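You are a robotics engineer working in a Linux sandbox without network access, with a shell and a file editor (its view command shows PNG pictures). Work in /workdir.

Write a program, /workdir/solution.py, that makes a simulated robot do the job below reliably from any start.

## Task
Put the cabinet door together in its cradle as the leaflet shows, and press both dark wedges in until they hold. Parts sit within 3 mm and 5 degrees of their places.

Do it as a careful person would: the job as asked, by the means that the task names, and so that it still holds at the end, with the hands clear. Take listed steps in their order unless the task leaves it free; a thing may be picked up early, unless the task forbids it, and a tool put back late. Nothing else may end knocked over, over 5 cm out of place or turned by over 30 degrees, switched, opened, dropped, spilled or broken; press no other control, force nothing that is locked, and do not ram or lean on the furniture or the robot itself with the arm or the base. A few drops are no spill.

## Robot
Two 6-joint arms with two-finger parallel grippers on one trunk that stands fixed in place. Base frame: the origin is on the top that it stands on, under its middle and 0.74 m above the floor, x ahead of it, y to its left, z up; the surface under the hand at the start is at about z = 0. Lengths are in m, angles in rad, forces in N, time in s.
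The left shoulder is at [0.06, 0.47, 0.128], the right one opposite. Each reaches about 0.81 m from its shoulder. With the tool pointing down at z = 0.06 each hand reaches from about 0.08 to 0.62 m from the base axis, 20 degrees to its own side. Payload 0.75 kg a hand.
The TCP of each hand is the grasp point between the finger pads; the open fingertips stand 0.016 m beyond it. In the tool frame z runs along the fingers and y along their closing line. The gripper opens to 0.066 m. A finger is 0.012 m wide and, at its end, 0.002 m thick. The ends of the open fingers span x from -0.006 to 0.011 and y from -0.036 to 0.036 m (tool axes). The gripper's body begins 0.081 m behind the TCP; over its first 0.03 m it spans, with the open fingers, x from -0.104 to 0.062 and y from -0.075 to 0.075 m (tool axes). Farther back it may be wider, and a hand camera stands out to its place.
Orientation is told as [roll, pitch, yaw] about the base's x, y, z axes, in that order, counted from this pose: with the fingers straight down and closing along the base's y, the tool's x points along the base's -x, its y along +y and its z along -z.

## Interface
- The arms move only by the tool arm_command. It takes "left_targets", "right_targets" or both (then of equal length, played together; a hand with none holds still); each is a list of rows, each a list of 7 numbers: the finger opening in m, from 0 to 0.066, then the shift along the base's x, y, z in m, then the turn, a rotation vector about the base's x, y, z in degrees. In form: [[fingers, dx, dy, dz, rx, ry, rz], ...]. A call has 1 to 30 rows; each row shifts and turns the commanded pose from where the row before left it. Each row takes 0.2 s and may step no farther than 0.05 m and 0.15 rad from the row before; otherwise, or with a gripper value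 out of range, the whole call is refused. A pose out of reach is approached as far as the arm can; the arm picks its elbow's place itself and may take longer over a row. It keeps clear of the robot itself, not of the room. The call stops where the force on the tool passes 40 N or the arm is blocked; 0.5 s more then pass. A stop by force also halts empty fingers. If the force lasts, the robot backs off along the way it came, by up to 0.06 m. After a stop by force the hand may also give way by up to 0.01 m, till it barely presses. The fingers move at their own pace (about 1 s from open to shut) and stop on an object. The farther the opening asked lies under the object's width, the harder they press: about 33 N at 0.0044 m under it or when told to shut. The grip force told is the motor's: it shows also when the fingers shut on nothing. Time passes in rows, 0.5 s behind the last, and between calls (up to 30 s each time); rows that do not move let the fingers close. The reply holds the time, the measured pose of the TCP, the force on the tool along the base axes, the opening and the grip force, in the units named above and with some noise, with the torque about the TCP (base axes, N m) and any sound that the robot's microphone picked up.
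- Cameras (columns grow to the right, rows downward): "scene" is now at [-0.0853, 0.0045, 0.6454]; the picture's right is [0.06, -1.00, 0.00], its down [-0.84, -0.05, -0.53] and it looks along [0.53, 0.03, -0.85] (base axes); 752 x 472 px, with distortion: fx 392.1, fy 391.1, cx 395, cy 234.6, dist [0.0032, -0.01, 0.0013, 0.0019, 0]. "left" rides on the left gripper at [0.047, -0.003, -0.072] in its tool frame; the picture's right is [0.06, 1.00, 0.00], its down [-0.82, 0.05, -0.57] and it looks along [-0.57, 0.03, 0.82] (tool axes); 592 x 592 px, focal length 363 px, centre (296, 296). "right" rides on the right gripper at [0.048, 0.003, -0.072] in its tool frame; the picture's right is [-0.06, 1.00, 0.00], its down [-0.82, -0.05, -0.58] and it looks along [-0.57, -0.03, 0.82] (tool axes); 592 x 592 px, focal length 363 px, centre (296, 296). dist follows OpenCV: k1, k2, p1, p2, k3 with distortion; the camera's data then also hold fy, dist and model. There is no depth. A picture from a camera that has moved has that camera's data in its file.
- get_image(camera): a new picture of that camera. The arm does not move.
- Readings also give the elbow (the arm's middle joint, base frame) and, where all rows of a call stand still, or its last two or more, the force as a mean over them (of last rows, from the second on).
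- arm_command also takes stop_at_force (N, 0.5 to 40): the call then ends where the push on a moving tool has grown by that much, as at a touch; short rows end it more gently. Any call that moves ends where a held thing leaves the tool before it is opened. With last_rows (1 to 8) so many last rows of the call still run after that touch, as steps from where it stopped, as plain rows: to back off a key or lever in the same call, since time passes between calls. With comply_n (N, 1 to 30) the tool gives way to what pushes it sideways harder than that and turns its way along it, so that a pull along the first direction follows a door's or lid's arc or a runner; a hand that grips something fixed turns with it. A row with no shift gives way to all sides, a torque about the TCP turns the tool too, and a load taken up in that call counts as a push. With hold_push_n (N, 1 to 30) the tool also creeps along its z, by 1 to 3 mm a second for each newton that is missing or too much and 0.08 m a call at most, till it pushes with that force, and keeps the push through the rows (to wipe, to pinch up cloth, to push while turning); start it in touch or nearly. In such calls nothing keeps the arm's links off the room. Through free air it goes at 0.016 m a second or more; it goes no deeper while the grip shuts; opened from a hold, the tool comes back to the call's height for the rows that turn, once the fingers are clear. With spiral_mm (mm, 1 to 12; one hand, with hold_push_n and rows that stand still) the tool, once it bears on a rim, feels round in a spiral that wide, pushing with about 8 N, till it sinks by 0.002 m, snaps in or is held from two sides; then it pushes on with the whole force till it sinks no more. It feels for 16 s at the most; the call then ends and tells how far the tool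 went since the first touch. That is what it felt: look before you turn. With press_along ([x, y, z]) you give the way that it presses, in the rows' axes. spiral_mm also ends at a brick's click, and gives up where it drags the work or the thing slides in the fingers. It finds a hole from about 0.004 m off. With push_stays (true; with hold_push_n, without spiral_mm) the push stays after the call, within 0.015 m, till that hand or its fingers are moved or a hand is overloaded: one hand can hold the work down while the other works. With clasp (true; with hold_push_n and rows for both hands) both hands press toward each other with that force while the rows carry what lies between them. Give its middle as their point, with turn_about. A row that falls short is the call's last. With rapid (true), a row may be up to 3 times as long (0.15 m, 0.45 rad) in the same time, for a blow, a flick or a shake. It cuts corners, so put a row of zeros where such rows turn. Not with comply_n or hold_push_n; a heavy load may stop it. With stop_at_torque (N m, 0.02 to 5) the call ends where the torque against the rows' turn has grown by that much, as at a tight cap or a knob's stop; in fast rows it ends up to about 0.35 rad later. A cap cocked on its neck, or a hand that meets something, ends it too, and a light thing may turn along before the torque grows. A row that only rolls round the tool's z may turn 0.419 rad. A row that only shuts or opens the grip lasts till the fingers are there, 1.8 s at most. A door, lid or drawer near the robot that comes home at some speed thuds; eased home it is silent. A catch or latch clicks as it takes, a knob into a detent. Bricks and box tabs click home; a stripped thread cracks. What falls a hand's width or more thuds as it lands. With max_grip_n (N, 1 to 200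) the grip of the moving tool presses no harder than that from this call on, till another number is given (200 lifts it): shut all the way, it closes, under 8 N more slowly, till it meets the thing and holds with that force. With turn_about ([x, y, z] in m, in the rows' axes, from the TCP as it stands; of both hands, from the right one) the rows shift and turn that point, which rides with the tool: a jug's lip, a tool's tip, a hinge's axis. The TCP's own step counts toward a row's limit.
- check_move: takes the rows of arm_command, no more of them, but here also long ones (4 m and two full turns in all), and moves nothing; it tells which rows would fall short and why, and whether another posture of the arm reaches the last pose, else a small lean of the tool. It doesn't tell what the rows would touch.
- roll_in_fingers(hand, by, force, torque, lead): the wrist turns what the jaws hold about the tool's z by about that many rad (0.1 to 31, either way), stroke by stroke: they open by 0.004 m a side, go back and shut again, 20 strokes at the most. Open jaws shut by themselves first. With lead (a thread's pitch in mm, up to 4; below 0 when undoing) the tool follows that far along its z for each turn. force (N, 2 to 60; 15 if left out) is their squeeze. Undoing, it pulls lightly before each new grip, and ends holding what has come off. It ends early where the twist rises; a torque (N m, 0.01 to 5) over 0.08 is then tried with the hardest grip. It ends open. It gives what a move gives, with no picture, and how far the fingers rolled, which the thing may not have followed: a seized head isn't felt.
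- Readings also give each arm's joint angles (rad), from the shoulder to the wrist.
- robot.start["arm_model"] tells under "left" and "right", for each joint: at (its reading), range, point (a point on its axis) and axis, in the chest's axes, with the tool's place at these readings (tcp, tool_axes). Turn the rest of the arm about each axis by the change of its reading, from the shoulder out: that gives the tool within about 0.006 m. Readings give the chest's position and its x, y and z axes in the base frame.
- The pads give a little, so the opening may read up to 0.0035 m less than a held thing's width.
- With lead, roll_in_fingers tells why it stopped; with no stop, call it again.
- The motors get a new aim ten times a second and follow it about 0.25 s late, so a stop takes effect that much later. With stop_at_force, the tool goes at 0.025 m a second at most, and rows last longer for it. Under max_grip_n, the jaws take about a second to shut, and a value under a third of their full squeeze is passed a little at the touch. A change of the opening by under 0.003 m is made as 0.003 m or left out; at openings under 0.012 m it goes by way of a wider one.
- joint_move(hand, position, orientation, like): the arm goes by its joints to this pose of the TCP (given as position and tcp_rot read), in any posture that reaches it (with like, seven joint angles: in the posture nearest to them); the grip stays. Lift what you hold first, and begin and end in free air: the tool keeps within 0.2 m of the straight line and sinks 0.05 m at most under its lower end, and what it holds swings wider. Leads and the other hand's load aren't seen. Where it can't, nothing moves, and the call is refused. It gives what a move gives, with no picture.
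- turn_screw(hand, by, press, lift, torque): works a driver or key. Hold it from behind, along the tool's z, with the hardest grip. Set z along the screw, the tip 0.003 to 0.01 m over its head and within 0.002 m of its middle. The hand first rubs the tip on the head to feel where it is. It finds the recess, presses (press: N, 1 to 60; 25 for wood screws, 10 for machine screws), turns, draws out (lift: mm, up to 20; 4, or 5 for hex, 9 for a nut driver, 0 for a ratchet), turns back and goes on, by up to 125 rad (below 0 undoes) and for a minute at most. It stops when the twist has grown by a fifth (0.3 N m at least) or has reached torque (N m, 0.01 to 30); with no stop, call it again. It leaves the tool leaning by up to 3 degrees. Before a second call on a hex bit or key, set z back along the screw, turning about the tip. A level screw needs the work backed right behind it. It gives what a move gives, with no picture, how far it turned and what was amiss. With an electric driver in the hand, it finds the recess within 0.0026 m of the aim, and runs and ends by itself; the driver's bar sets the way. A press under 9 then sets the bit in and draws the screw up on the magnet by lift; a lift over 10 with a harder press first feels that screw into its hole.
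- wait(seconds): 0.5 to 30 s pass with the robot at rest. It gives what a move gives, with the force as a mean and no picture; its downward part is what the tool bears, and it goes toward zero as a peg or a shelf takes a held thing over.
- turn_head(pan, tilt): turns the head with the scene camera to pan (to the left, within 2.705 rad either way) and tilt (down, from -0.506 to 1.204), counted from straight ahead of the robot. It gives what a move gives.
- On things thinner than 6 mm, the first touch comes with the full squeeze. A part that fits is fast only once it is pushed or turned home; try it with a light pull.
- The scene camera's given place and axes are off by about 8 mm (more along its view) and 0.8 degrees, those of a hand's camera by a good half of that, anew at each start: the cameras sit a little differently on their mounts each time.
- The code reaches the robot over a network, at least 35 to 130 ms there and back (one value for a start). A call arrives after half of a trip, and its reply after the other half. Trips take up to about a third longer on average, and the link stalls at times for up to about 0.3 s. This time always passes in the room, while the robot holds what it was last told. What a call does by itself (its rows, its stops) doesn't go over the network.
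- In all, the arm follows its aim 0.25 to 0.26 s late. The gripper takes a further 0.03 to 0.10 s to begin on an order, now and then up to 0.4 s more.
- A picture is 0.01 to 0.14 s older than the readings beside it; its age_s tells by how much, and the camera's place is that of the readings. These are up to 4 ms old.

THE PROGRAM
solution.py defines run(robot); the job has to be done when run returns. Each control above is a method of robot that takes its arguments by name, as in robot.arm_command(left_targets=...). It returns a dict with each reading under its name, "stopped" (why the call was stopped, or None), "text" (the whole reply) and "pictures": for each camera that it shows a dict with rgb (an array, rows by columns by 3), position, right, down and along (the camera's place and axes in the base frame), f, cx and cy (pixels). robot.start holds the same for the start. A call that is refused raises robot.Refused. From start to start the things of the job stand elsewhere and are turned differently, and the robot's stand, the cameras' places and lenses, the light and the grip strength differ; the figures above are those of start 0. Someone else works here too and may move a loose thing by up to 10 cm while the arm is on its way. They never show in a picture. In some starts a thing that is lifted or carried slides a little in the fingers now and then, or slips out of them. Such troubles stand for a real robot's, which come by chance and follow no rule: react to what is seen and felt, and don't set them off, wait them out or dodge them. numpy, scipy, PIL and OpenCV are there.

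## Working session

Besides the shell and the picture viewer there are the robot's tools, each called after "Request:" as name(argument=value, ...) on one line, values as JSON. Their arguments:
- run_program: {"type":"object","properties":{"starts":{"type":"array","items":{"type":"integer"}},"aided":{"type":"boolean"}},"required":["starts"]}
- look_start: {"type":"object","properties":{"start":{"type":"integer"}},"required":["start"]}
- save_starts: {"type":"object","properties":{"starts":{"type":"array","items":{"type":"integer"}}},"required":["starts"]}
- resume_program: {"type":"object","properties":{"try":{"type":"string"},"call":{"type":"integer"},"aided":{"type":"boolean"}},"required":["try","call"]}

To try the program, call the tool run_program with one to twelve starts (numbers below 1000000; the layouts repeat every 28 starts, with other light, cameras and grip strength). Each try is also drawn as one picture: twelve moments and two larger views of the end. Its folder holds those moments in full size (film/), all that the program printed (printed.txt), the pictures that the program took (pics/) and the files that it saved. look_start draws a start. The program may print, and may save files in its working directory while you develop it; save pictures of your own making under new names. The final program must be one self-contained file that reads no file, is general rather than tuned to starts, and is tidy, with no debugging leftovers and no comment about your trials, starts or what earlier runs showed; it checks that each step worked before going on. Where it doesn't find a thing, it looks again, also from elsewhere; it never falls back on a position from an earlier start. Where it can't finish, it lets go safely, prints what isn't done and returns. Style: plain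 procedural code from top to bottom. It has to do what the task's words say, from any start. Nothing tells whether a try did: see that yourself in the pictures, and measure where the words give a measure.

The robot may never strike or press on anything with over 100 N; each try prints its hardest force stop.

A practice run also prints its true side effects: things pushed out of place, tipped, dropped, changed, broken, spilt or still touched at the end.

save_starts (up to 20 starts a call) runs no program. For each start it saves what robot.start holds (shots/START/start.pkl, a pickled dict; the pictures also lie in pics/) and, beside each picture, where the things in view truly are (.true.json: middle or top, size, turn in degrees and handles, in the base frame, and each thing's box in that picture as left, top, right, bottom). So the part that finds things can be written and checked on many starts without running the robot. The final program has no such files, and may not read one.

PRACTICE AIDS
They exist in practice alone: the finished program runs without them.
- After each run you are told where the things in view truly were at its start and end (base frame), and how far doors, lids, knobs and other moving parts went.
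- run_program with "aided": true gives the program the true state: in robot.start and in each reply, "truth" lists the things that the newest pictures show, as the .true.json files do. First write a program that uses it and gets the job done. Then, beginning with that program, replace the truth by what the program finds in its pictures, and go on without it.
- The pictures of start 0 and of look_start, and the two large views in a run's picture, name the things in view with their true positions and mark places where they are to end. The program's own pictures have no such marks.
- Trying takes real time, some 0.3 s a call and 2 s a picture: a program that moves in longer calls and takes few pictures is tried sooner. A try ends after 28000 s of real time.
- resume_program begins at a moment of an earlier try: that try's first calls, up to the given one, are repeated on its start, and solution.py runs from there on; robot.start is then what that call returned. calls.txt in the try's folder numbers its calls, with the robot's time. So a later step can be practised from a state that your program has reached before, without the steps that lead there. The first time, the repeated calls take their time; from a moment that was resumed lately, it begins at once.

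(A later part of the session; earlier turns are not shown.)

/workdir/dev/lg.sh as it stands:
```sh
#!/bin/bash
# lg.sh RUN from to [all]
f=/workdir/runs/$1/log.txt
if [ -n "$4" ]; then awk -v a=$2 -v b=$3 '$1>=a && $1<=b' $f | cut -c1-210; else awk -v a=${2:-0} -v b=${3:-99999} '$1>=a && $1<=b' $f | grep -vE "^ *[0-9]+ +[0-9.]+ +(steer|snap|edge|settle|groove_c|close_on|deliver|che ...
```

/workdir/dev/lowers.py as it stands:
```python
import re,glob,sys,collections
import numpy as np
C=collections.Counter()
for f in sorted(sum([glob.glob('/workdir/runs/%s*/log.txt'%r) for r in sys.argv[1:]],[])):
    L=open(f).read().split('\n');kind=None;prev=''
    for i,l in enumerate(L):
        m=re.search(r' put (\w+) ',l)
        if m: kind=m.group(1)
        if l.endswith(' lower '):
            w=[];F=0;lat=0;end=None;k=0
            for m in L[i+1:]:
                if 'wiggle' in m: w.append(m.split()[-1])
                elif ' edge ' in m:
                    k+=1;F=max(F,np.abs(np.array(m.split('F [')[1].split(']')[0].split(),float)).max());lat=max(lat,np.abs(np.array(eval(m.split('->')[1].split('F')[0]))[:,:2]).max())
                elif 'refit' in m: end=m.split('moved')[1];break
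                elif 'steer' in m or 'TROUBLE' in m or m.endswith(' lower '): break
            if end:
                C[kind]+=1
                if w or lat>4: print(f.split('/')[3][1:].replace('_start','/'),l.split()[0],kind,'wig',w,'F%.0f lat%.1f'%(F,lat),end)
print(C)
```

Request:
run_program(starts=[60,88,94,103,110,84,106,108,111,87,107,99])

```text
start 60: the program ran to its end; ended at 865 s after 780 calls; force stops 0; side effects: none; picture: runs/022_start60/film.png
truly, at the start (base frame, m): upper stile middle [0.179, 0.075, 0.023], turned 84.0 degrees; end rail middle [0.451, 0.088, 0.01], turned 142.0 degrees; middle rail middle [0.439, 0.183, 0.01], turned 137.0 degrees; end rail middle [0.418, 0.121, 0.03], turned -11.0 degrees; raised panel middle [0.334, -0.35, 0.074], turned -90.0 degrees; raised panel middle [0.398, -0.35, 0.074], turned -90.0 degrees; dark wedge middle [0.25, -0.308, 0.028], turned -90.0 degrees; dark wedge middle [0.25, -0.352, 0.028], turned -90.0 degrees; lower stile middle [0.315, -0.02, 0.035], turned -90.0 degrees; door leaflet middle [0.655, -0.042, 0.133], turned -88.0 degrees
truly, at the end (base frame, m): upper stile middle [0.315, -0.02, 0.2], turned 90.0 degrees; end rail middle [0.315, 0.13, 0.117], turned -90.0 degrees; middle rail middle [0.315, -0.02, 0.117], turned 90.0 degrees; end rail middle [0.315, -0.17, 0.117], turned 90.0 degrees; raised panel middle [0.315, -0.095, 0.116], turned -90.0 degrees; raised panel middle [0.315, 0.054, 0.116], turned -90.0 degrees; dark wedge middle [0.315, -0.189, 0.216], turned -90.0 degrees; dark wedge middle [0.316, 0.149, 0.216], turned 90.0 degrees
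The door is together and both wedges hold.
calls 776 clock 865 real 1656 cpu 126

start 88: the program ran to its end; ended at 945 s after 855 calls; force stops 0; side effects: none; picture: runs/022_start88/film.png
truly, at the start (base frame, m): upper stile middle [0.179, 0.075, 0.023], turned 84.0 degrees; end rail middle [0.451, 0.088, 0.01], turned 142.0 degrees; middle rail middle [0.439, 0.183, 0.01], turned 137.0 degrees; end rail middle [0.418, 0.121, 0.03], turned -11.0 degrees; raised panel middle [0.334, -0.35, 0.074], turned -90.0 degrees; raised panel middle [0.398, -0.35, 0.074], turned -90.0 degrees; dark wedge middle [0.25, -0.308, 0.028], turned -90.0 degrees; dark wedge middle [0.25, -0.352, 0.028], turned -90.0 degrees; lower stile middle [0.315, -0.02, 0.035], turned -90.0 degrees; door leaflet middle [0.655, -0.042, 0.133], turned -88.0 degrees
truly, at the end (base frame, m): upper stile middle [0.315, -0.02, 0.2], turned 90.0 degrees; end rail middle [0.315, 0.13, 0.117], turned -90.0 degrees; middle rail middle [0.315, -0.02, 0.117], turned 90.0 degrees; end rail middle [0.315, -0.17, 0.117], turned 90.0 degrees; raised panel middle [0.315, -0.095, 0.116], turned -90.0 degrees; raised panel middle [0.315, 0.056, 0.116], turned -90.0 degrees; dark wedge middle [0.316, -0.189, 0.216], turned -90.0 degrees; dark wedge middle [0.315, 0.149, 0.216], turned 90.0 degrees
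The door is together and both wedges hold.
calls 849 clock 945 real 1787 cpu 136

start 94: the program ran to its end; ended at 985 s after 926 calls; force stops 0; side effects: none; picture: runs/022_start94/film.png
truly, at the start (base frame, m): upper stile middle [0.133, 0.105, 0.023], turned -95.0 degrees; end rail middle [0.405, 0.165, 0.023], turned -44.0 degrees; middle rail middle [0.415, 0.284, 0.01], turned 152.0 degrees; end rail middle [0.392, 0.097, 0.01], turned 48.0 degrees; raised panel middle [0.234, -0.3, 0.074], turned -90.0 degrees; raised panel middle [0.298, -0.3, 0.074], turned -90.0 degrees; dark wedge middle [0.15, -0.258, 0.028], turned -90.0 degrees; dark wedge middle [0.15, -0.302, 0.028], turned -90.0 degrees; lower stile middle [0.215, 0.03, 0.035], turned -90.0 degrees; door leaflet middle [0.584, 0.03, 0.133], turned -90.0 degrees
truly, at the end (base frame, m): upper stile middle [0.215, 0.03, 0.2], turned -90.0 degrees; end rail middle [0.215, -0.12, 0.117], turned 90.0 degrees; middle rail middle [0.215, 0.03, 0.117], turned 90.0 degrees; end rail middle [0.215, 0.18, 0.117], turned -90.0 degrees; raised panel middle [0.215, -0.045, 0.116], turned -90.0 degrees; raised panel middle [0.215, 0.106, 0.116], turned -90.0 degrees; dark wedge middle [0.215, 0.199, 0.216], turned 89.0 degrees; dark wedge middle [0.215, -0.139, 0.216], turned 91.0 degrees
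The door is together and both wedges hold.
calls 917 clock 985 real 1825 cpu 135

start 103: the program ran to its end; ended at 878 s after 801 calls; force stops 0; side effects: none; picture: runs/022_start103/film.png
truly, at the start (base frame, m): upper stile middle [0.232, 0.028, 0.023], turned -92.0 degrees; end rail middle [0.471, 0.111, 0.01], turned 24.0 degrees; middle rail middle [0.471, 0.2, 0.02], turned -114.0 degrees; end rail middle [0.128, 0.017, 0.01], turned 179.0 degrees; raised panel middle [0.334, -0.35, 0.074], turned -90.0 degrees; raised panel middle [0.398, -0.35, 0.074], turned -90.0 degrees; dark wedge middle [0.25, -0.308, 0.028], turned -90.0 degrees; dark wedge middle [0.25, -0.352, 0.028], turned -90.0 degrees; lower stile middle [0.315, -0.02, 0.035], turned -90.0 degrees; door leaflet middle [0.69, -0.033, 0.133], turned -89.0 degrees
truly, at the end (base frame, m): upper stile middle [0.315, -0.02, 0.2], turned -90.0 degrees; end rail middle [0.315, 0.13, 0.117], turned -90.0 degrees; middle rail middle [0.315, -0.02, 0.117], turned -90.0 degrees; end rail middle [0.315, -0.17, 0.117], turned 90.0 degrees; raised panel middle [0.315, -0.094, 0.116], turned -90.0 degrees; raised panel middle [0.315, 0.054, 0.116], turned -90.0 degrees; dark wedge middle [0.315, -0.189, 0.216], turned -91.0 degrees; dark wedge middle [0.315, 0.149, 0.216], turned 89.0 degrees
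The door is together and both wedges hold.
calls 792 clock 878 real 1574 cpu 128

start 110: the program ran to its end; ended at 1106 s after 980 calls; force stops 0; side effects: none; picture: runs/022_start110/film.png
truly, at the start (base frame, m): upper stile middle [0.199, -0.026, 0.023], turned -93.0 degrees; end rail middle [0.191, 0.223, 0.026], turned 131.0 degrees; middle rail middle [0.165, 0.261, 0.01], turned 85.0 degrees; end rail middle [0.429, 0.121, 0.01], turned 164.0 degrees; raised panel middle [0.334, -0.3, 0.074], turned -90.0 degrees; raised panel middle [0.398, -0.3, 0.074], turned -90.0 degrees; dark wedge middle [0.25, -0.258, 0.028], turned -90.0 degrees; dark wedge middle [0.25, -0.302, 0.028], turned -90.0 degrees; lower stile middle [0.315, 0.03, 0.035], turned -90.0 degrees; door leaflet middle [0.608, 0.092, 0.133], turned -82.0 degrees
truly, at the end (base frame, m): upper stile middle [0.315, 0.03, 0.2], turned -90.0 degrees; end rail middle [0.315, -0.12, 0.117], turned 90.0 degrees; middle rail middle [0.315, 0.03, 0.117], turned 90.0 degrees; end rail middle [0.315, 0.18, 0.117], turned -90.0 degrees; raised panel middle [0.315, -0.045, 0.116], turned -90.0 degrees; raised panel middle [0.315, 0.105, 0.116], turned -90.0 degrees; dark wedge middle [0.315, 0.199, 0.216], turned -90.0 degrees; dark wedge middle [0.315, -0.139, 0.216], turned -90.0 degrees
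The door is together and both wedges hold.
calls 963 clock 1106 real 1949 cpu 136

start 84: the program ran to its end; ended at 1021 s after 956 calls; force stops 0; side effects: none; picture: runs/022_start84/film.png
truly, at the start (base frame, m): upper stile middle [0.475, 0.137, 0.023], turned -100.0 degrees; end rail middle [0.448, 0.208, 0.043], turned 74.0 degrees; middle rail middle [0.187, 0.164, 0.01], turned 46.0 degrees; end rail middle [0.315, 0.41, 0.01], turned 78.0 degrees; raised panel middle [0.334, -0.3, 0.074], turned -90.0 degrees; raised panel middle [0.398, -0.3, 0.074], turned -90.0 degrees; dark wedge middle [0.25, -0.258, 0.028], turned -90.0 degrees; dark wedge middle [0.25, -0.302, 0.028], turned -90.0 degrees; lower stile middle [0.315, 0.03, 0.035], turned -90.0 degrees; door leaflet middle [0.642, 0.056, 0.133], turned -90.0 degrees
truly, at the end (base frame, m): upper stile middle [0.315, 0.03, 0.2], turned 90.0 degrees; end rail middle [0.315, -0.12, 0.117], turned 90.0 degrees; middle rail middle [0.315, 0.029, 0.117], turned 90.0 degrees; end rail middle [0.315, 0.179, 0.117], turned -90.0 degrees; raised panel middle [0.315, -0.046, 0.116], turned -90.0 degrees; raised panel middle [0.315, 0.104, 0.116], turned 90.0 degrees; dark wedge middle [0.315, 0.199, 0.216], turned 90.0 degrees; dark wedge middle [0.315, -0.139, 0.216], turned -90.0 degrees
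The door is together and both wedges hold.
calls 942 clock 1021 real 1760 cpu 126

start 106: the program ran to its end; ended at 930 s after 826 calls; force stops 0; side effects: none; picture: runs/022_start106/film.png
truly, at the start (base frame, m): upper stile middle [0.474, -0.108, 0.023], turned 117.0 degrees; end rail middle [0.125, 0.316, 0.01], turned 110.0 degrees; middle rail middle [0.533, 0.206, 0.01], turned -3.0 degrees; end rail middle [0.301, 0.127, 0.073], turned -179.0 degrees; raised panel middle [0.334, -0.4, 0.074], turned -90.0 degrees; raised panel middle [0.398, -0.4, 0.074], turned -90.0 degrees; dark wedge middle [0.25, -0.358, 0.028], turned -90.0 degrees; dark wedge middle [0.25, -0.402, 0.028], turned -90.0 degrees; lower stile middle [0.315, -0.07, 0.035], turned -90.0 degrees; door leaflet middle [0.684, -0.07, 0.133], turned -90.0 degrees
truly, at the end (base frame, m): upper stile middle [0.315, -0.069, 0.2], turned 90.0 degrees; end rail middle [0.315, -0.219, 0.117], turned 90.0 degrees; middle rail middle [0.315, -0.069, 0.117], turned -90.0 degrees; end rail middle [0.315, 0.081, 0.117], turned -90.0 degrees; raised panel middle [0.315, 0.006, 0.116], turned -90.0 degrees; raised panel middle [0.315, -0.143, 0.116], turned -90.0 degrees; dark wedge middle [0.315, -0.238, 0.216], turned 90.0 degrees; dark wedge middle [0.315, 0.1, 0.216], turned 90.0 degrees
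Trouble: the rail is not where it was.
Trouble: the panel has turned too far in the hand.
The door is together and both wedges hold.
calls 820 clock 930 real 1651 cpu 131

start 108: the program ran to its end; ended at 880 s after 817 calls; force stops 0; side effects: none; picture: runs/022_start108/film.png
truly, at the start (base frame, m): upper stile middle [0.412, -0.113, 0.023], turned 109.0 degrees; end rail middle [0.329, 0.378, 0.01], turned 176.0 degrees; middle rail middle [0.123, -0.121, 0.01], turned -153.0 degrees; end rail middle [0.166, 0.123, 0.034], turned 100.0 degrees; raised panel middle [0.284, -0.4, 0.074], turned -90.0 degrees; raised panel middle [0.348, -0.4, 0.074], turned -90.0 degrees; dark wedge middle [0.2, -0.358, 0.028], turned -90.0 degrees; dark wedge middle [0.2, -0.402, 0.028], turned -90.0 degrees
truly, at the end (base frame, m): upper stile middle [0.265, -0.07, 0.2], turned 90.0 degrees; end rail middle [0.265, -0.22, 0.117], turned 90.0 degrees; middle rail middle [0.265, -0.07, 0.117], turned -90.0 degrees; end rail middle [0.265, 0.08, 0.117], turned -90.0 degrees; raised panel middle [0.265, -0.145, 0.116], turned -90.0 degrees; raised panel middle [0.265, 0.005, 0.116], turned -90.0 degrees; dark wedge middle [0.265, -0.239, 0.216], turned 89.0 degrees; dark wedge middle [0.265, 0.099, 0.216], turned 90.0 degrees
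The door is together and both wedges hold.
calls 808 clock 880 real 1563 cpu 114

start 111: the program ran to its end; ended at 993 s after 889 calls; force stops 0; side effects: none; picture: runs/022_start111/film.png
truly, at the start (base frame, m): upper stile middle [0.195, 0.052, 0.023], turned -101.0 degrees; end rail middle [0.388, 0.105, 0.038], turned 97.0 degrees; middle rail middle [0.382, 0.041, 0.01], turned 4.0 degrees; end rail middle [0.486, 0.194, 0.01], turned 19.0 degrees; raised panel middle [0.334, -0.3, 0.074], turned -90.0 degrees; raised panel middle [0.398, -0.3, 0.074], turned -90.0 degrees; dark wedge middle [0.25, -0.258, 0.028], turned -90.0 degrees; dark wedge middle [0.25, -0.302, 0.028], turned -90.0 degrees; lower stile middle [0.315, 0.03, 0.035], turned -90.0 degrees; door leaflet middle [0.674, 0.095, 0.133], turned -91.0 degrees
truly, at the end (base frame, m): upper stile middle [0.315, 0.03, 0.2], turned -90.0 degrees; end rail middle [0.315, 0.18, 0.117], turned -90.0 degrees; middle rail middle [0.315, 0.03, 0.117], turned 90.0 degrees; end rail middle [0.315, -0.12, 0.117], turned 90.0 degrees; raised panel middle [0.315, -0.045, 0.116], turned -90.0 degrees; raised panel middle [0.315, 0.105, 0.116], turned -90.0 degrees; dark wedge middle [0.316, -0.139, 0.216], turned 91.0 degrees; dark wedge middle [0.315, 0.199, 0.216], turned 90.0 degrees
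Trouble: the wedge slipped out of the hand.
Trouble: a move was stopped: stopped (right hand): the held thing left the tool; the commanded pose is now the measured one.
The door is together and both wedges hold.
calls 879 clock 993 real 1827 cpu 127

start 87: the program ran to its end; ended at 925 s after 873 calls; force stops 0; side effects: none; picture: runs/022_start87/film.png
truly, at the start (base frame, m): upper stile middle [0.153, 0.011, 0.023], turned 104.0 degrees; end rail middle [0.428, 0.005, 0.01], turned 103.0 degrees; middle rail middle [0.317, 0.14, 0.032], turned -134.0 degrees; end rail middle [0.392, 0.118, 0.01], turned 46.0 degrees; raised panel middle [0.284, -0.35, 0.074], turned -90.0 degrees; raised panel middle [0.348, -0.35, 0.074], turned -90.0 degrees; dark wedge middle [0.2, -0.308, 0.028], turned -90.0 degrees; dark wedge middle [0.2, -0.352, 0.028], turned -90.0 degrees; lower stile middle [0.265, -0.02, 0.035], turned -90.0 degrees
truly, at the end (base frame, m): upper stile middle [0.265, -0.02, 0.2], turned 90.0 degrees; end rail middle [0.265, 0.131, 0.117], turned -90.0 degrees; middle rail middle [0.265, -0.019, 0.117], turned 90.0 degrees; end rail middle [0.265, -0.169, 0.117], turned 90.0 degrees; raised panel middle [0.265, -0.094, 0.116], turned -90.0 degrees; raised panel middle [0.265, 0.056, 0.116], turned -90.0 degrees; dark wedge middle [0.265, -0.189, 0.216], turned 90.0 degrees; dark wedge middle [0.265, 0.149, 0.216], turned 90.0 degrees
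Trouble: the rail is not where it was.
Trouble: the rail slipped out of the hand.
The door is together and both wedges hold.
calls 863 clock 925 real 1618 cpu 127

start 107: the program ran to its end; ended at 997 s after 934 calls; force stops 0; side effects: none; picture: runs/022_start107/film.png
truly, at the start (base frame, m): upper stile middle [0.378, 0.068, 0.023], turned -107.0 degrees; end rail middle [0.013, 0.119, 0.01], turned 105.0 degrees; middle rail middle [0.392, 0.345, 0.01], turned -25.0 degrees; end rail middle [0.128, 0.167, 0.017], turned 12.0 degrees; raised panel middle [0.234, -0.3, 0.074], turned -90.0 degrees; raised panel middle [0.298, -0.3, 0.074], turned -90.0 degrees; dark wedge middle [0.15, -0.258, 0.028], turned -90.0 degrees; dark wedge middle [0.15, -0.302, 0.028], turned -90.0 degrees; lower stile middle [0.215, 0.03, 0.035], turned -90.0 degrees; door leaflet middle [0.582, -0.004, 0.133], turned -89.0 degrees
truly, at the end (base frame, m): upper stile middle [0.215, 0.031, 0.2], turned -90.0 degrees; end rail middle [0.215, -0.119, 0.117], turned 90.0 degrees; middle rail middle [0.215, 0.031, 0.117], turned -90.0 degrees; end rail middle [0.215, 0.181, 0.117], turned -90.0 degrees; raised panel middle [0.214, -0.045, 0.116], turned -90.0 degrees; raised panel middle [0.214, 0.106, 0.116], turned -90.0 degrees; dark wedge middle [0.215, 0.2, 0.216], turned -90.0 degrees; dark wedge middle [0.215, -0.138, 0.216], turned 90.0 degrees
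Trouble: the rail is not where it was.
Trouble: the wedge is not where it was.
The door is together and both wedges hold.
calls 927 clock 997 real 1760 cpu 130

start 99: the program ran to its end; ended at 1039 s after 921 calls; force stops 0; side effects: none; picture: runs/022_start99/film.png
truly, at the start (base frame, m): upper stile middle [0.156, 0.102, 0.023], turned -93.0 degrees; end rail middle [0.32, 0.458, 0.01], turned -139.0 degrees; middle rail middle [0.246, 0.08, 0.01], turned 171.0 degrees; end rail middle [0.588, 0.292, 0.023], turned -119.0 degrees; raised panel middle [0.334, -0.3, 0.074], turned -90.0 degrees; raised panel middle [0.398, -0.3, 0.074], turned -90.0 degrees; dark wedge middle [0.25, -0.258, 0.028], turned -90.0 degrees; dark wedge middle [0.25, -0.302, 0.028], turned -90.0 degrees; lower stile middle [0.315, 0.03, 0.035], turned -90.0 degrees; door leaflet middle [0.594, -0.099, 0.133], turned -77.0 degrees
truly, at the end (base frame, m): upper stile middle [0.315, 0.03, 0.2], turned 90.0 degrees; end rail middle [0.315, -0.12, 0.117], turned 90.0 degrees; middle rail middle [0.315, 0.03, 0.117], turned -90.0 degrees; end rail middle [0.315, 0.18, 0.117], turned -90.0 degrees; raised panel middle [0.315, -0.045, 0.116], turned -90.0 degrees; raised panel middle [0.315, 0.105, 0.116], turned 90.0 degrees; dark wedge middle [0.314, 0.199, 0.216], turned -90.0 degrees; dark wedge middle [0.315, -0.139, 0.216], turned -91.0 degrees
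Trouble: the wedge slipped out of the hand.
The door is together and both wedges hold.
calls 914 clock 1038 real 1749 cpu 126
```

```bash
cd /workdir; cp solution.py v/sol_022.py; for s in 106 111 87 107 99; do echo == $s; grep -E "TROUBLE|STOPPED|TEXT|REFUSED" runs/022_start$s/log.txt | cut -c1-150 | grep -v "heard: snap" | grep -v REFUSED; done; python dev/lowers.py 022 | tail -40
```

```text
== 106
 148  208.1  TROUBLE the rail is not where it was
 407  491.9  TROUBLE the panel has turned too far in the hand
== 111
 603  697.5  TROUBLE the wedge slipped out of the hand
 604  698.3  STOPPED joint_move stopped (right hand): the held thing left the tool; the commanded pose is now the measured one
 604  698.3  TEXT heard: thud
 604  698.3  TROUBLE a move was stopped: stopped (right hand): the held thing left the tool; the commanded pose is now the measured one
== 87
 239  283.2  TROUBLE the rail is not where it was
 271  320.8    STOPPED arm_command stopped in row 7 (left hand): the held thing left the tool; the commanded pose is now the measured one
 271  320.8  TROUBLE the rail slipped out of the hand
== 107
 240  291.2  TROUBLE the rail is not where it was
 809  878.2  TROUBLE the wedge is not where it was
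== 99
 772  880.5    STOPPED joint_move stopped (right hand): the held thing left the tool; the commanded pose is now the measured one
 772  880.5    TEXT heard: thud
 772  880.5  TROUBLE the wedge slipped out of the hand
22/103 736 wedge wig ['29.6'] F1 lat0.4  [0.1 -0.4 0.0|-0.4 0.3 0.1] seat [-0.3 -0.8 29.3|-0.5 0.1 0.2]
22/106 390 panel wig ['115.1'] F7 lat2.5  [-0.3 -0.6 1.6|8.0 0.1 0.2] seat [2.1 -4.3 120.8|8.4 -0.0 -0.5]
22/107 188 rail wig ['29.1'] F2 lat1.7  [-0.4 -0.1 1.0|-0.0 1.4 -0.1] seat [1.2 -1.3 34.5|-0.4 1.1 -0.2]
22/107 196 rail wig ['29.6'] F6 lat2.3  [-1.0 0.1 0.2|0.1 1.7 -0.1] seat [1.4 -1.5 34.6|-0.6 1.0 -0.0]
22/107 201 rail wig ['29.6'] F7 lat2.2  [-0.8 0.3 -0.2|0.2 1.1 -0.3] seat [1.0 -0.2 29.3|0.3 0.9 -0.2]
22/107 336 rail wig ['39.7'] F3 lat1.9  [0.3 -0.6 -0.2|-0.8 0.0 -0.3] seat [-0.4 -2.0 37.7|-1.0 -0.1 -0.2]
22/107 342 rail wig ['-1.0'] F15 lat4.1  [-0.8 0.7 0.3|-0.5 -0.2 -0.5] seat [-1.4 0.6 0.4|-0.5 -0.4 -0.3]
22/107 517 panel wig ['113.8'] F10 lat4.4  [0.3 -1.3 4.1|10.1 -0.4 0.1] seat [-2.5 -4.1 119.6|9.2 -0.7 -0.3]
22/108 223 rail wig ['27.1'] F7 lat2.0  [1.5 1.3 1.3|-0.5 2.0 -0.0] seat [2.4 0.4 29.1|-0.4 1.8 0.1]
22/110 168 rail wig ['36.9'] F5 lat1.7  [0.3 -0.2 0.2|-1.7 -0.0 -0.2] seat [1.2 -0.7 35.6|-1.8 -0.2 -0.4]
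22/110 384 rail wig ['30.4'] F4 lat1.4  [-0.1 0.2 0.5|0.0 1.0 -0.1] seat [-1.3 -0.2 30.1|-0.3 -0.9 -0.5]
22/110 652 upper wig ['38.9'] F5 lat1.4  [-0.1 -0.3 0.1|-0.0 0.1 0.1] seat [0.8 -0.9 44.2|-0.5 -0.4 0.1]
22/110 658 upper wig ['39.2'] F10 lat1.5  [0.1 0.2 0.1|0.6 0.1 0.1] seat [1.9 -0.4 43.9|0.0 -0.5 -0.1]
22/110 663 upper wig ['38.9'] F5 lat0.7  [0.0 0.2 -0.1|1.1 0.2 -0.0] seat [1.4 -0.7 44.0|0.3 -0.5 0.2]
22/110 668 upper wig ['39.0'] F5 lat1.5  [0.3 0.3 0.1|0.9 0.0 0.0] seat [3.0 -0.6 44.0|0.0 -0.6 0.3]
22/110 673 upper wig ['39.0'] F5 lat1.0  [-0.3 -0.1 -0.2|0.6 0.0 0.2] seat [-0.0 0.1 43.9|-0.2 -0.5 0.0]
22/110 687 upper wig ['10.4'] F5 lat1.7  [0.2 -0.2 -0.1|0.0 -0.1 -0.0] seat [0.3 -0.1 8.6|0.2 -0.1 -0.1]
22/110 908 wedge wig ['25.4'] F13 lat2.2  [-0.1 0.3 -0.3|0.2 0.0 -0.0] seat [0.1 0.6 25.7|-0.3 -0.0 -0.2]
22/60 305 rail wig ['31.0'] F6 lat2.0  [0.0 0.6 0.3|0.6 0.4 0.1] seat [-0.5 0.2 28.5|-0.4 -0.4 0.4]
22/84 222 rail wig ['0.0'] F10 lat2.3  [0.4 -0.5 0.1|0.4 1.2 -0.2] seat [0.9 0.6 1.0|0.4 1.1 -0.1]
22/84 360 rail wig ['0.6'] F14 lat1.9  [0.2 -0.6 -5.8|0.2 -1.4 -0.2] seat [0.5 -0.3 0.4|0.2 1.4 -0.2]
22/88 317 rail wig ['28.7'] F4 lat1.2  [0.6 -0.3 0.2|0.3 1.0 -0.0] seat [0.9 0.8 31.0|0.1 1.1 0.3]
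22/88 390 panel wig ['120.6'] F7 lat3.3  [-0.1 0.8 0.3|3.5 0.1 -0.1] seat [0.7 -1.1 125.1|3.9 -0.4 -0.2]
22/88 403 panel wig ['120.3'] F5 lat0.7  [0.5 0.4 -0.1|2.9 0.1 -0.0] seat [1.2 -0.5 125.5|3.5 -0.5 0.0]
22/88 408 panel wig ['120.6'] F5 lat1.3  [-0.0 0.5 0.1|2.6 0.1 -0.1] seat [0.5 -2.1 125.4|3.0 -0.2 -0.1]
22/88 413 panel wig ['120.5'] F5 lat0.5  [-0.1 0.4 0.1|2.5 -0.1 0.1] seat [0.7 -0.5 125.7|3.1 -0.6 0.2]
22/88 418 panel wig ['120.8'] F4 lat0.6  [0.0 0.3 -0.3|3.1 -0.0 0.1] seat [1.3 -1.2 125.2|3.6 -0.7 -0.0]
22/88 441 panel wig ['131.5'] F6 lat1.6  [0.0 -0.2 0.0|-0.0 0.1 -0.1] seat [0.2 0.5 131.8|0.2 0.2 -0.4]
22/94 172 rail wig ['31.4'] F3 lat2.7  [0.3 0.5 0.3|-0.3 -0.1 -0.4] seat [0.4 -0.8 31.5|-0.5 -0.2 -0.3]
22/99 182 rail wig ['29.5'] F2 lat1.2  [0.3 0.2 0.2|-0.4 0.0 -0.0] seat [-0.4 -1.7 28.1|-0.2 0.2 -0.1]
Counter({'rail': 47, 'panel': 32, 'wedge': 32, 'upper': 18})
```

View /workdir/runs/022_start111/film.png

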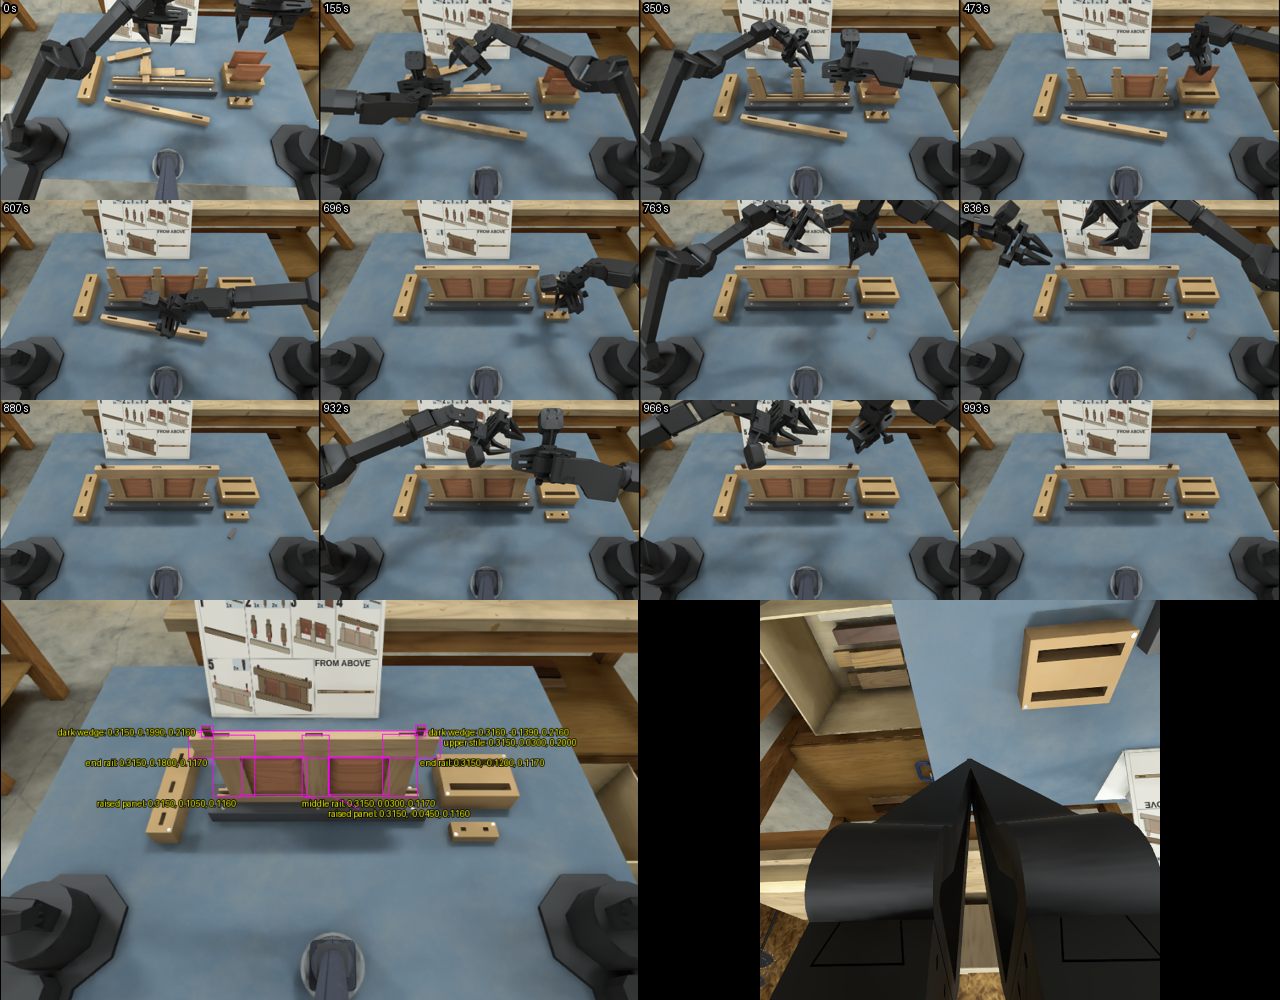

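```bash
cd /workdir; dev/lg.sh 022_start107 770 860 | cut -c1-190 | grep -v "press" | head -40; echo; dev/lg.sh 022_start107 225 275 | cut -c1-190 | head -20;  echo; dev/lg.sh 022_start99 760 860 | cut -c1-190 | head -40
```

```text
775 refit wedge 1 1 772:s0.95 w0.71 n54 moved [-0.1 0.4 -0.5|-0.2 0.0 0.0] seat [-0.1 0.4 1.8|-0.2 0.0 0.0]
775 feel_down 
784 -> [228.62 197.54 239.52]
785 TEXT heard: snap
795 refit wedge 1 1 793:s0.87 w0.67 n50 moved [-0.1 0.0 -0.3|0.1 -0.0 0.0] seat [-0.1 0.0 0.6|0.1 -0.0 0.0]
802 take_one ['wedge 2']
802 pick wedge 2 right clx ap[ 0.  -0.3 -1. ] pin[ 0  0 14] cost 0.3
809 refit wedge 2 0 808:s0.00 w0.00 n0 809:s0.74 w0.56 n20 moved [0.0 0.0 0.0|0.0 0.0 0.0] [ 160.38 -302.77   28.  ]
809 TROUBLE the wedge is not where it was
828 recall wedge 2
828 -> loose
830 take_one ['wedge 2']
830 pick wedge 2 right clx ap[ 0.  -0.3 -1. ] pin[ 0  0 14] cost 0.5
836 refit wedge 2 1 835:s0.00 w0.00 n0 836:s0.93 w0.79 n38 moved [0.1 -0.2 -0.1|-0.1 -0.2 -0.1] [ 160.37 -303.02   27.04]
846 -> width 0.0064
850 refit wedge 2 0 849:s0.00 w0.00 n0 moved [0.0 0.0 0.0|0.0 0.0 0.0] [ 159.6  -305.54   68.46]
850 put wedge 2 right seat [ 226.33 -139.65  215.5 ] cost 0.0

233 take_one ['rail 2']
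233 pick rail 2 left cly ap[1.  0.  0.3] pin[-4  0  0] cost 1.9
240 refit rail 2 -1 239:s0.32 w0.30 n19 240:s0.00 w0.00 n114 moved [0.0 0.0 0.0|0.0 0.0 0.0] [ 25.13 118.69   9.13]
240 TROUBLE the rail is not where it was
256 recall rail 2
256 -> False
256 find 
256 find rail
256 -> score 1.09 s0.83 w0.65 n297 [ 45.44 182.82   9.26]
256 -> None
258 take_one ['rail 2']
258 pick rail 2 left cly ap[ 0.9  0.  -0.5] pin[-4  0 16] cost 1.8
265 refit rail 2 1 264:s0.75 w0.65 n48 265:s0.91 w0.67 n113 moved [0.2 1.6 -0.6|-0.3 0.8 0.1] [ 45.64 184.43   8.68]
275 -> width 0.0446

766 -> width 0.0061
770 refit wedge 2 0 769:s0.00 w0.00 n0 moved [0.0 0.0 0.0|0.0 0.0 0.0] [ 237.54 -306.27   70.82]
770 put wedge 2 right seat [ 301.23 -139.72  215.5 ] cost 0.0
772 STOPPED joint_move stopped (right hand): the held thing left the tool; the commanded pose is now the measured one
772 TEXT heard: thud
772 TROUBLE the wedge slipped out of the hand
787 recall wedge 2
787 -> False
787 find 
787 find wedge
787 -> score 0.95 s0.71 w0.35 n59 [ 270.91 -227.31    3.32]
787 -> None
789 take_one ['wedge 2']
799 refit wedge 2 1 793:s0.84 w0.52 n74 moved [0.2 0.4 -0.1|15.7 -9.9 1.5] seat [30.7 87.0 -212.2|115.3 -20.3 115.8]
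799 pick wedge 2 right cly ap[-1.   0.  -0.1] pin[  6   0 -12] cost 3.5
805 refit wedge 2 1 804:s0.00 w0.00 n0 805:s0.96 w0.60 n64 moved [0.4 -0.4 0.5|0.0 0.0 0.0] seat [30.3 87.4 -211.7|115.2 -20.3 115.9]
815 -> width 0.0066
819 refit wedge 2 0 818:s0.00 w0.00 n0 moved [0.0 0.0 0.0|0.0 0.0 0.0] seat [30.8 88.0 -167.9|115.0 -20.6 115.9]
819 hand_over to left clx ap[ 0.   0.9 -0.5] pin[ 0  0 17]
827 refit wedge 2 0 827:s0.50 w0.71 n3 moved [0.0 0.0 0.0|0.0 0.0 0.0] seat [-53.5 -68.7 218.9|24.1 -28.2 53.1]
831 refit wedge 2 0 831:s0.20 w0.69 n2 moved [0.0 0.0 0.0|0.0 0.0 0.0] seat [-53.2 -69.1 219.4|24.1 -28.2 53.2]
841 -> width 0.0061
846 refit wedge 2 0 845:s0.55 w0.67 n8 moved [0.0 0.0 0.0|0.0 0.0 0.0] seat [-53.4 -69.5 218.2|23.4 -28.7 53.4]
848 put wedge 2 left seat [ 301.23 -139.72  215.5 ] cost 0.0
858 refit wedge 2 1 854:s0.84 w0.71 n61 moved [-0.1 0.7 1.0|0.4 -0.2 0.3] seat [-1.4 -1.5 44.3|-0.4 0.3 0.5]
```

```bash
cd /workdir; dev/lg.sh 022_start88 372 445 a | grep -vE "snap|steer" | sed -E 's/^ *([0-9]+) +[0-9.]+ +/\1 /' | cut -c1-190 | head -70; python dev/lowers.py 020 | grep panel
```

```text
382 refit panel 1 1 380:s0.88 w0.52 n66 378:s0.84 w0.41 n158 moved [0.4 -0.3 -0.4|-0.3 0.0 0.1] seat [-0.1 -0.6 181.8|-0.6 0.3 0.1]
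382 settle 
383 edge [[-0.3, -1.3, 5.5], [-0.5, -1.3, 4.2]] -> [[0.5, 0.1, -2.3], [0.4, 0.1, -2.9]] F [3. 4. 2.]
384 edge [[0.5, 0.1, -2.3], [0.4, 0.1, -2.9]] -> [[0.2, -0.0, -0.8], [-0.2, -0.0, -1.0]] F [2. 2. 0.]
385 edge [[0.2, -0.0, -0.8], [-0.2, -0.0, -1.0]] -> [[-0.6, 0.2, -0.6], [-1.1, 0.2, -0.5]] F [3. 4. 2.]
386 edge [[-0.6, 0.2, -0.6], [-1.1, 0.2, -0.5]] -> [[1.1, -1.8, -0.4], [2.0, -1.8, -0.7]] F [ 1.  2. -1.]
387 edge [[1.1, -1.8, -0.4], [2.0, -1.8, -0.7]] -> [[-0.6, -0.4, -0.3], [-0.5, -0.4, 0.1]] F [ 1.  2. -0.]
387 -> 0.7
390 refit panel 1 1 389:s0.90 w0.44 n156 moved [-0.6 -0.4 0.2|-0.0 -0.1 -0.0] seat [-1.2 -0.9 177.2|0.3 0.3 -0.0]
390 lower 
391 edge [[-1.5, -0.6, 4.7], [-1.5, -0.6, 5.3]] -> [[-0.3, 0.1, 1.9], [-0.2, 0.1, 2.1]] F [0. 0. 1.]
392 edge [[-0.3, 0.1, 4.9], [-0.2, 0.1, 5.1]] -> [[0.2, 0.3, -4.1], [0.1, 0.3, -4.9]] F [ 1.  1. -0.]
393 edge [[0.2, 0.3, 10.4], [0.1, 0.3, 9.6]] -> [[0.2, -0.2, -0.9], [0.2, -0.2, -1.1]] F [3. 4. 1.]
394 edge [[0.2, -0.2, 10.1], [0.2, -0.2, 9.9]] -> [[-0.2, -0.8, -0.4], [-0.1, -0.8, -0.3]] F [3. 5. 0.]
395 edge [[-0.2, -0.8, 9.9], [-0.1, -0.8, 10.1]] -> [[0.3, -0.2, 0.0], [0.5, -0.3, 0.2]] F [2. 4. 0.]
396 edge [[0.3, -0.2, 4.9], [0.5, -0.3, 5.1]] -> [[1.3, 0.7, 1.6], [0.5, 0.7, 1.4]] F [ 0.  0. -0.]
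397 edge [[1.3, 0.7, 5.1], [0.5, 0.7, 4.9]] -> [[0.1, 0.7, 2.9], [-0.3, 0.7, 3.8]] F [2. 2. 4.]
398 edge [[0.1, 0.7, 4.5], [-0.3, 0.7, 5.5]] -> [[-0.1, -3.3, 2.5], [0.1, -3.3, 2.1]] F [-2. -3.  5.]
399 edge [[-0.1, -3.3, 5.2], [0.1, -3.3, 4.8]] -> [[0.9, -0.9, 4.3], [1.1, -0.9, 4.9]] F [-1. -3.  7.]
399 wiggle 120.6
400 -> [124.39 125.35]
403 refit panel 1 1 402:s0.84 w0.38 n102 moved [-0.1 0.8 0.3|3.5 0.1 -0.1] seat [0.7 -1.1 125.1|3.9 -0.4 -0.2]
403 lower 
404 edge [[1.0, 3.6, 1.0], [1.3, 3.3, 9.0]] -> [[0.3, 0.0, 5.2], [0.7, 0.0, 7.2]] F [-2. -5.  3.]
404 wiggle 120.3
405 -> [125.09 126.26]
408 refit panel 1 1 407:s0.88 w0.38 n105 moved [0.5 0.4 -0.1|2.9 0.1 -0.0] seat [1.2 -0.5 125.5|3.5 -0.5 0.0]
408 lower 
409 edge [[1.8, 3.7, 1.3], [1.8, 3.5, 8.7]] -> [[0.6, 0.4, 5.9], [1.3, 0.4, 7.7]] F [-2. -5.  2.]
409 wiggle 120.6
410 -> [124.83 125.62]
413 refit panel 1 1 412:s0.79 w0.37 n102 moved [-0.0 0.5 0.1|2.6 0.1 -0.1] seat [0.5 -2.1 125.4|3.0 -0.2 -0.1]
413 lower 
414 edge [[0.5, 1.5, 1.9], [0.8, 1.4, 8.1]] -> [[-0.2, -0.5, 5.7], [0.3, -0.5, 6.9]] F [-2. -5.  1.]
414 wiggle 120.5
415 -> [124.96 126.18]
418 refit panel 1 1 417:s0.84 w0.37 n101 moved [-0.1 0.4 0.1|2.5 -0.1 0.1] seat [0.7 -0.5 125.7|3.1 -0.6 0.2]
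418 lower 
419 edge [[1.6, 3.3, 1.8], [1.2, 3.1, 8.2]] -> [[0.3, -0.6, 5.0], [0.5, -0.6, 6.5]] F [-2. -4.  2.]
419 wiggle 120.8
420 -> [125.05 125.92]
423 refit panel 1 1 422:s0.83 w0.37 n107 moved [0.0 0.3 -0.3|3.1 -0.0 0.1] seat [1.3 -1.2 125.2|3.6 -0.7 -0.0]
424 settle 
426 edge [[-0.8, 0.2, 0.4], [-0.8, 0.2, 0.7]] -> [[-0.3, -1.2, -1.2], [0.1, -1.3, -2.0]] F [-3. -4. -6.]
427 edge [[-0.3, -1.2, -1.2], [0.1, -1.3, -2.0]] -> [[0.3, -0.1, 1.4], [0.6, -0.1, 1.2]] F [-3. -4. -5.]
428 edge [[0.3, -0.1, 1.4], [0.6, -0.1, 1.2]] -> [[1.4, 1.7, -0.5], [1.7, 1.7, -0.3]] F [2. 2. 1.]
429 edge [[1.4, 1.7, -0.5], [1.7, 1.7, -0.3]] -> [[-0.5, -0.9, -0.9], [-0.2, -0.9, -1.9]] F [4. 5. 2.]
430 edge [[-0.5, -0.9, -0.9], [-0.2, -0.9, -1.9]] -> [[0.7, -0.1, 1.7], [1.1, -0.2, 1.7]] F [ 0. -0. -4.]
430 -> 1.3
433 refit panel 1 1 432:s0.88 w0.40 n150 moved [-0.3 0.2 0.1|0.0 -0.0 0.1] seat [0.3 0.3 179.7|0.2 -0.3 -0.1]
433 settle 
434 edge [[0.5, 0.5, 2.5], [0.8, 0.5, 2.9]] -> [[0.6, 0.7, -1.1], [0.9, 0.7, -1.5]] F [1. 2. 1.]
435 edge [[0.6, 0.7, -1.1], [0.9, 0.7, -1.5]] -> [[-1.0, -1.5, -1.9], [-0.7, -1.5, -3.4]] F [2. 3. 1.]
436 edge [[-1.0, -1.5, -1.9], [-0.7, -1.5, -3.4]] -> [[-0.7, -0.9, 7.3], [-0.5, -0.9, 8.0]] F [-1. -2. -5.]
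437 edge [[-0.7, -0.9, 7.3], [-0.5, -0.9, 8.0]] -> [[0.4, 1.0, 0.5], [0.6, 1.0, -0.1]] F [-1. -1. -0.]
438 edge [[0.4, 1.0, 0.5], [0.6, 1.0, -0.1]] -> [[0.4, 1.5, 0.5], [0.3, 1.5, -0.0]] F [4. 5. 2.]
438 -> 1.5
441 refit panel 1 1 440:s0.88 w0.40 n153 moved [0.2 0.1 -0.0|0.0 -0.1 -0.0] seat [0.5 1.7 176.9|-0.3 -0.0 0.1]
441 lower 
442 edge [[0.6, 1.4, 5.3], [0.5, 1.4, 4.7]] -> [[0.3, 0.4, 0.9], [0.3, 0.4, 0.8]] F [4. 5. 2.]
443 edge [[0.3, 0.4, 5.1], [0.3, 0.4, 4.9]] -> [[1.0, 1.4, 0.8], [0.7, 1.4, 0.6]] F [3. 6. 2.]
444 edge [[1.0, 1.4, 5.1], [0.7, 1.4, 4.9]] -> [[1.1, 1.4, 0.7], [0.8, 1.4, 0.6]] F [3. 5. 1.]
445 edge [[1.1, 1.4, 10.0], [0.8, 1.4, 10.0]] -> [[0.7, 0.6, 0.6], [0.3, 0.7, 0.5]] F [3. 5. 2.]
20/58 499 panel wig ['123.4', '121.9', '115.7'] F6 lat2.4  [0.0 3.0 2.1|7.4 -0.2 -0.1] seat [-2.9 -1.3 123.1|6.1 -0.7 -0.5]
20/67 539 panel wig ['165.8', '159.4', '133.9', '133.9', '133.8'] F16 lat8.7  [0.0 -5.2 0.7|-33.3 0.0 -0.2] seat [1.0 -4.0 134.6|-33.3 0.2 0.1]
20/77 463 panel wig ['115.5', '110.0', '106.5'] F9 lat9.2  [0.9 3.7 3.7|12.3 -0.7 -0.1] seat [-5.7 -4.3 118.3|10.3 -1.1 -0.9]
20/79 469 panel wig ['123.1', '106.4', '106.1'] F20 lat5.7  [-0.1 -0.9 0.2|1.7 0.2 -0.3] seat [-0.0 -1.0 18.3|1.9 0.5 -0.2]
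20/80 445 panel wig ['172.8', '124.2', '122.6', '121.7'] F5 lat2.0  [-0.1 -1.7 1.5|-3.8 0.1 0.1] seat [-3.3 -1.6 126.9|-3.3 -0.3 0.4]
20/80 544 panel wig ['123.6'] F4 lat2.5  [-0.8 -0.1 -0.2|0.1 0.2 -0.0] seat [-0.4 -0.5 19.9|0.9 0.2 0.2]
20/81 366 panel wig ['124.7'] F4 lat1.4  [-0.5 1.4 0.2|0.6 0.3 -0.2] seat [-0.6 1.3 17.5|0.1 0.4 -0.2]
Counter({'rail': 34, 'wedge': 30, 'panel': 26, 'upper': 10})
```

```bash
cd /workdir; cat dev/sub.py; cat dev/lib.py; sed -n 268,310p src/d_see.py; cat dev/ov.py | head -30; ls runs/022_start88/pics | head -5
```

```text
def sub(f,a,b,n=1):
    f=f if f.startswith('/') else '/workdir/'+f
    s=open(f).read(); assert a in s,(f,a); open(f,'w').write(s.replace(a,b) if n==0 else s.replace(a,b,n))
import sys,pickle,glob,json,time,os
SRC=sorted(glob.glob('/workdir/src/[a-z]_*.py'))
for f in SRC: exec(compile(open(f).read(),f,'exec'),globals())
np.set_printoptions(precision=3,suppress=True,linewidth=200)
def grid(ims,cols,path='/workdir/v/a.png',scale=1):
    h=max(i.shape[0] for i in ims);w=max(i.shape[1] for i in ims);rows=(len(ims)+cols-1)//cols
    o=np.zeros((rows*h,cols*w,3),np.uint8)
    for k,i in enumerate(ims): o[k//cols*h:k//cols*h+i.shape[0],k%cols*w:k%cols*w+i.shape[1]]=i
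    cv2.imwrite(path,cv2.resize(o,None,fx=scale,fy=scale,interpolation=cv2.INTER_AREA)[...,::-1])
def truth_of(st): return json.load(open(f'/workdir/shots/{st}/pics/000_scene.true.json'))['things']
def cradle_of(truth):
    low=[t for t in truth if t['name']=='lower stile']
    c=low[0]['centre'] if low else np.round(np.mean([t['centre'] for t in truth if 'panel' in t['name']],0)-[.051,-.33,0],3)
    return shift(c[0],c[1])
def true_bodies(truth):
    C=cradle_of(truth);b={k:(SHAPES[k],C@shift(*v)) for k,v in JIG.items()}
    for i,t in enumerate(truth):
        k={'upper stile':'upper stile','end rail':'rail','middle rail':'rail','raised panel':'panel','dark wedge':'wedge','door leaflet':'leaflet'}.get(t['name'])
        R=rotation([0,0,np.radians(t['yaw']+90)])@rotation([0,np.radians(t['tilt'] if t['tilt']>5 else 0),0]);c=list(t['centre'])
        if k=='leaflet': c[2]=0
        if k: b[k+str(i)]=(SHAPES[k],pose(R,c))
    return b
def outline(im,C,f,c,bodies,col=(0,255,0)):
    for sh,T in bodies:
        for s in sh['solids']:
            X=apply(inverse(C)@T,s)
            if (X[:,2]<.005).any(): continue
            cv2.polylines(im,[cv2.convexHull(np.clip((X[:,:2]/X[:,2:]*f+c),-3000,3000).astype(np.int32))],True,col,1)
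    return im
def dots(view,bodies,numbers,scale=1):
    im=cv2.resize(np.clip(view['image'],0,255).astype(np.uint8),None,fx=scale,fy=scale,interpolation=cv2.INTER_CUBIC);s=edge_samples(view,bodies,numbers,2)
    if len(s['points']):
        o,w=edges_near(view,s,4)
        for uv,g in zip(s['pixels'],((np.abs(o)<1)&(w>.2)).any(1)): cv2.circle(im,tuple(int(round(x)) for x in (uv+.5)*scale-.5),0 if scale<2 else 1,(0,255,0) if g else (255,0,255),-1)
    return im
            pixels, depth = project(view, apply(frame, solid))
            if depth.max() > 0.01 and depth.min() > -0.01:
                corners = cv2.convexHull(np.clip(pixels, -20000, 20000).round().astype(np.int32))
                cv2.fillConvexPoly(mask, corners, 1)
    return cv2.dilate(mask, np.ones((3, 3), np.uint8)) > 0


def evidence(view, material, known):
    """Per pixel: 1 for the material where nothing known explains it, -2 where it can't be, else about 0."""
    image = view["image"]
    bare = off_colour(view, image, TABLE) <= 0
    match = off_colour(view, image, material) <= 0
    if material in (GREY, PAPER):
        match &= (np.log(image + 4).mean(2) > view["table"].mean() + 0.1) == (material == PAPER)
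    coarse = np.mgrid[2:view["size"][0]:4, 2:view["size"][1]:4].T
    ground = cast([], view["pose"][:3, 3], rays_of(view, coarse.reshape(-1, 2)))[1].reshape(coarse.shape[:2])
    ground = cv2.resize(ground, tuple(view["size"].tolist()), interpolation=cv2.INTER_NEAREST) == TABLE
    alike = (RED, BROWN, PAPER) if material in (RED, BROWN) else (material, PAPER)
    same = [body for body in known if body[0]["material"] in alike]
    result = np.where(bare, -2.0, 0.3 if material in (GREY, PAPER) else -0.5).astype(np.float32)
    result[silhouette(view, known)] = 0
    result[match] = ((ground | (material == PAPER)) & ~silhouette(view, same))[match]
    result[silhouette(view, view["robot"])] = 0
    result[[0, -1]] = result[:, [0, -1]] = 0
    return result


def votes(views, maps, points):
    """Each view's evidence for these points."""
    result = []
    for view, found in zip(views, maps):
        seen = (points - view["pose"][:3, 3].astype(np.float32)) @ view["pose"][:3, :3].astype(np.float32)
        pixels = seen[..., :2] * (view["focus"] / np.maximum(seen[..., 2:], 1e-3)) + (view["centre"] + 0.5)
        pixels = np.clip(pixels, 0, view["size"] - 1).astype(np.int32)
        result.append(found[pixels[..., 1], pixels[..., 0]])
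    return np.array(result)


def agreement(ballots):
    return ballots.sum(0) / ((ballots != 0).sum(0) + 0.15 * len(ballots))


def likely_poses(views, shape, known, upright, count, rng):
# overlay: python dev/ov.py RUN thing n1 n2 ... [-z scale] : crops round the thing with edge samples
exec(open('/workdir/dev/lib.py').read())
from PIL import Image
def load_view(run,n,L=None):
    L=L or pickle.load(open(f'/workdir/runs/{run}/log.pkl','rb'))
    v=dict([v for v in L['views'] if v['n']==n][0])
    fs=sorted(glob.glob(f'/workdir/runs/{run}/pics/[0-9]*_*.png'),key=lambda f:int(os.path.basename(f).split('_')[0]))
    fs=[f for f in fs if not os.path.basename(f).startswith('000')]
    f=fs[[u['n'] for u in L['views']].index(n)+len(fs)-len(L['views'])]
    j=json.load(open(f[:-4]+'.json'));j['rgb']=np.array(Image.open(f).convert('RGB'))
    v['image']=view_of(j)['image'];v['robot']=[(SHAPES[k],T) for k,T in v['robot']];return v
if __name__=='__main__':
    run,name=sys.argv[1:3];ims=[];L=pickle.load(open(f'/workdir/runs/{run}/log.pkl','rb'))
    for n in [int(a) for a in sys.argv[3:] if a[0]!='-']:
        v=load_view(run,n,L);job={'things':v['things']}
        if name=='all': im=dots(v,bodies_of(job),range(len(bodies_of(job))));ims.append(im);continue
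        t=v['things'][name];B=[(SHAPES[t['kind']],t['pose'])]+bodies_of(job,name)
        px,d=project(v,apply(t['pose'],B[0][0]['points']));px=np.clip(px[d>.02],0,v['size']-1)
        c=(px.min(0)+px.max(0))/2;r=max(np.ptp(px,axis=0).max()/2+15,40);s=240/r
        S=max(1,int(np.ceil(s)));im=dots(v,B,[0],S) if '-raw' not in sys.argv else cv2.resize(np.clip(v['image'],0,255).astype(np.uint8),None,fx=S,fy=S,interpolation=cv2.INTER_CUBIC)
        im=cv2.warpAffine(im,np.array([[s/S,0,240-s*c[0]],[0,s/S,240-s*c[1]]]),(480,480));ims.append(im)
    grid(ims,min(len(ims),3))
000_left.json
000_left.png
000_right.json
000_right.png
000_scene.json
```

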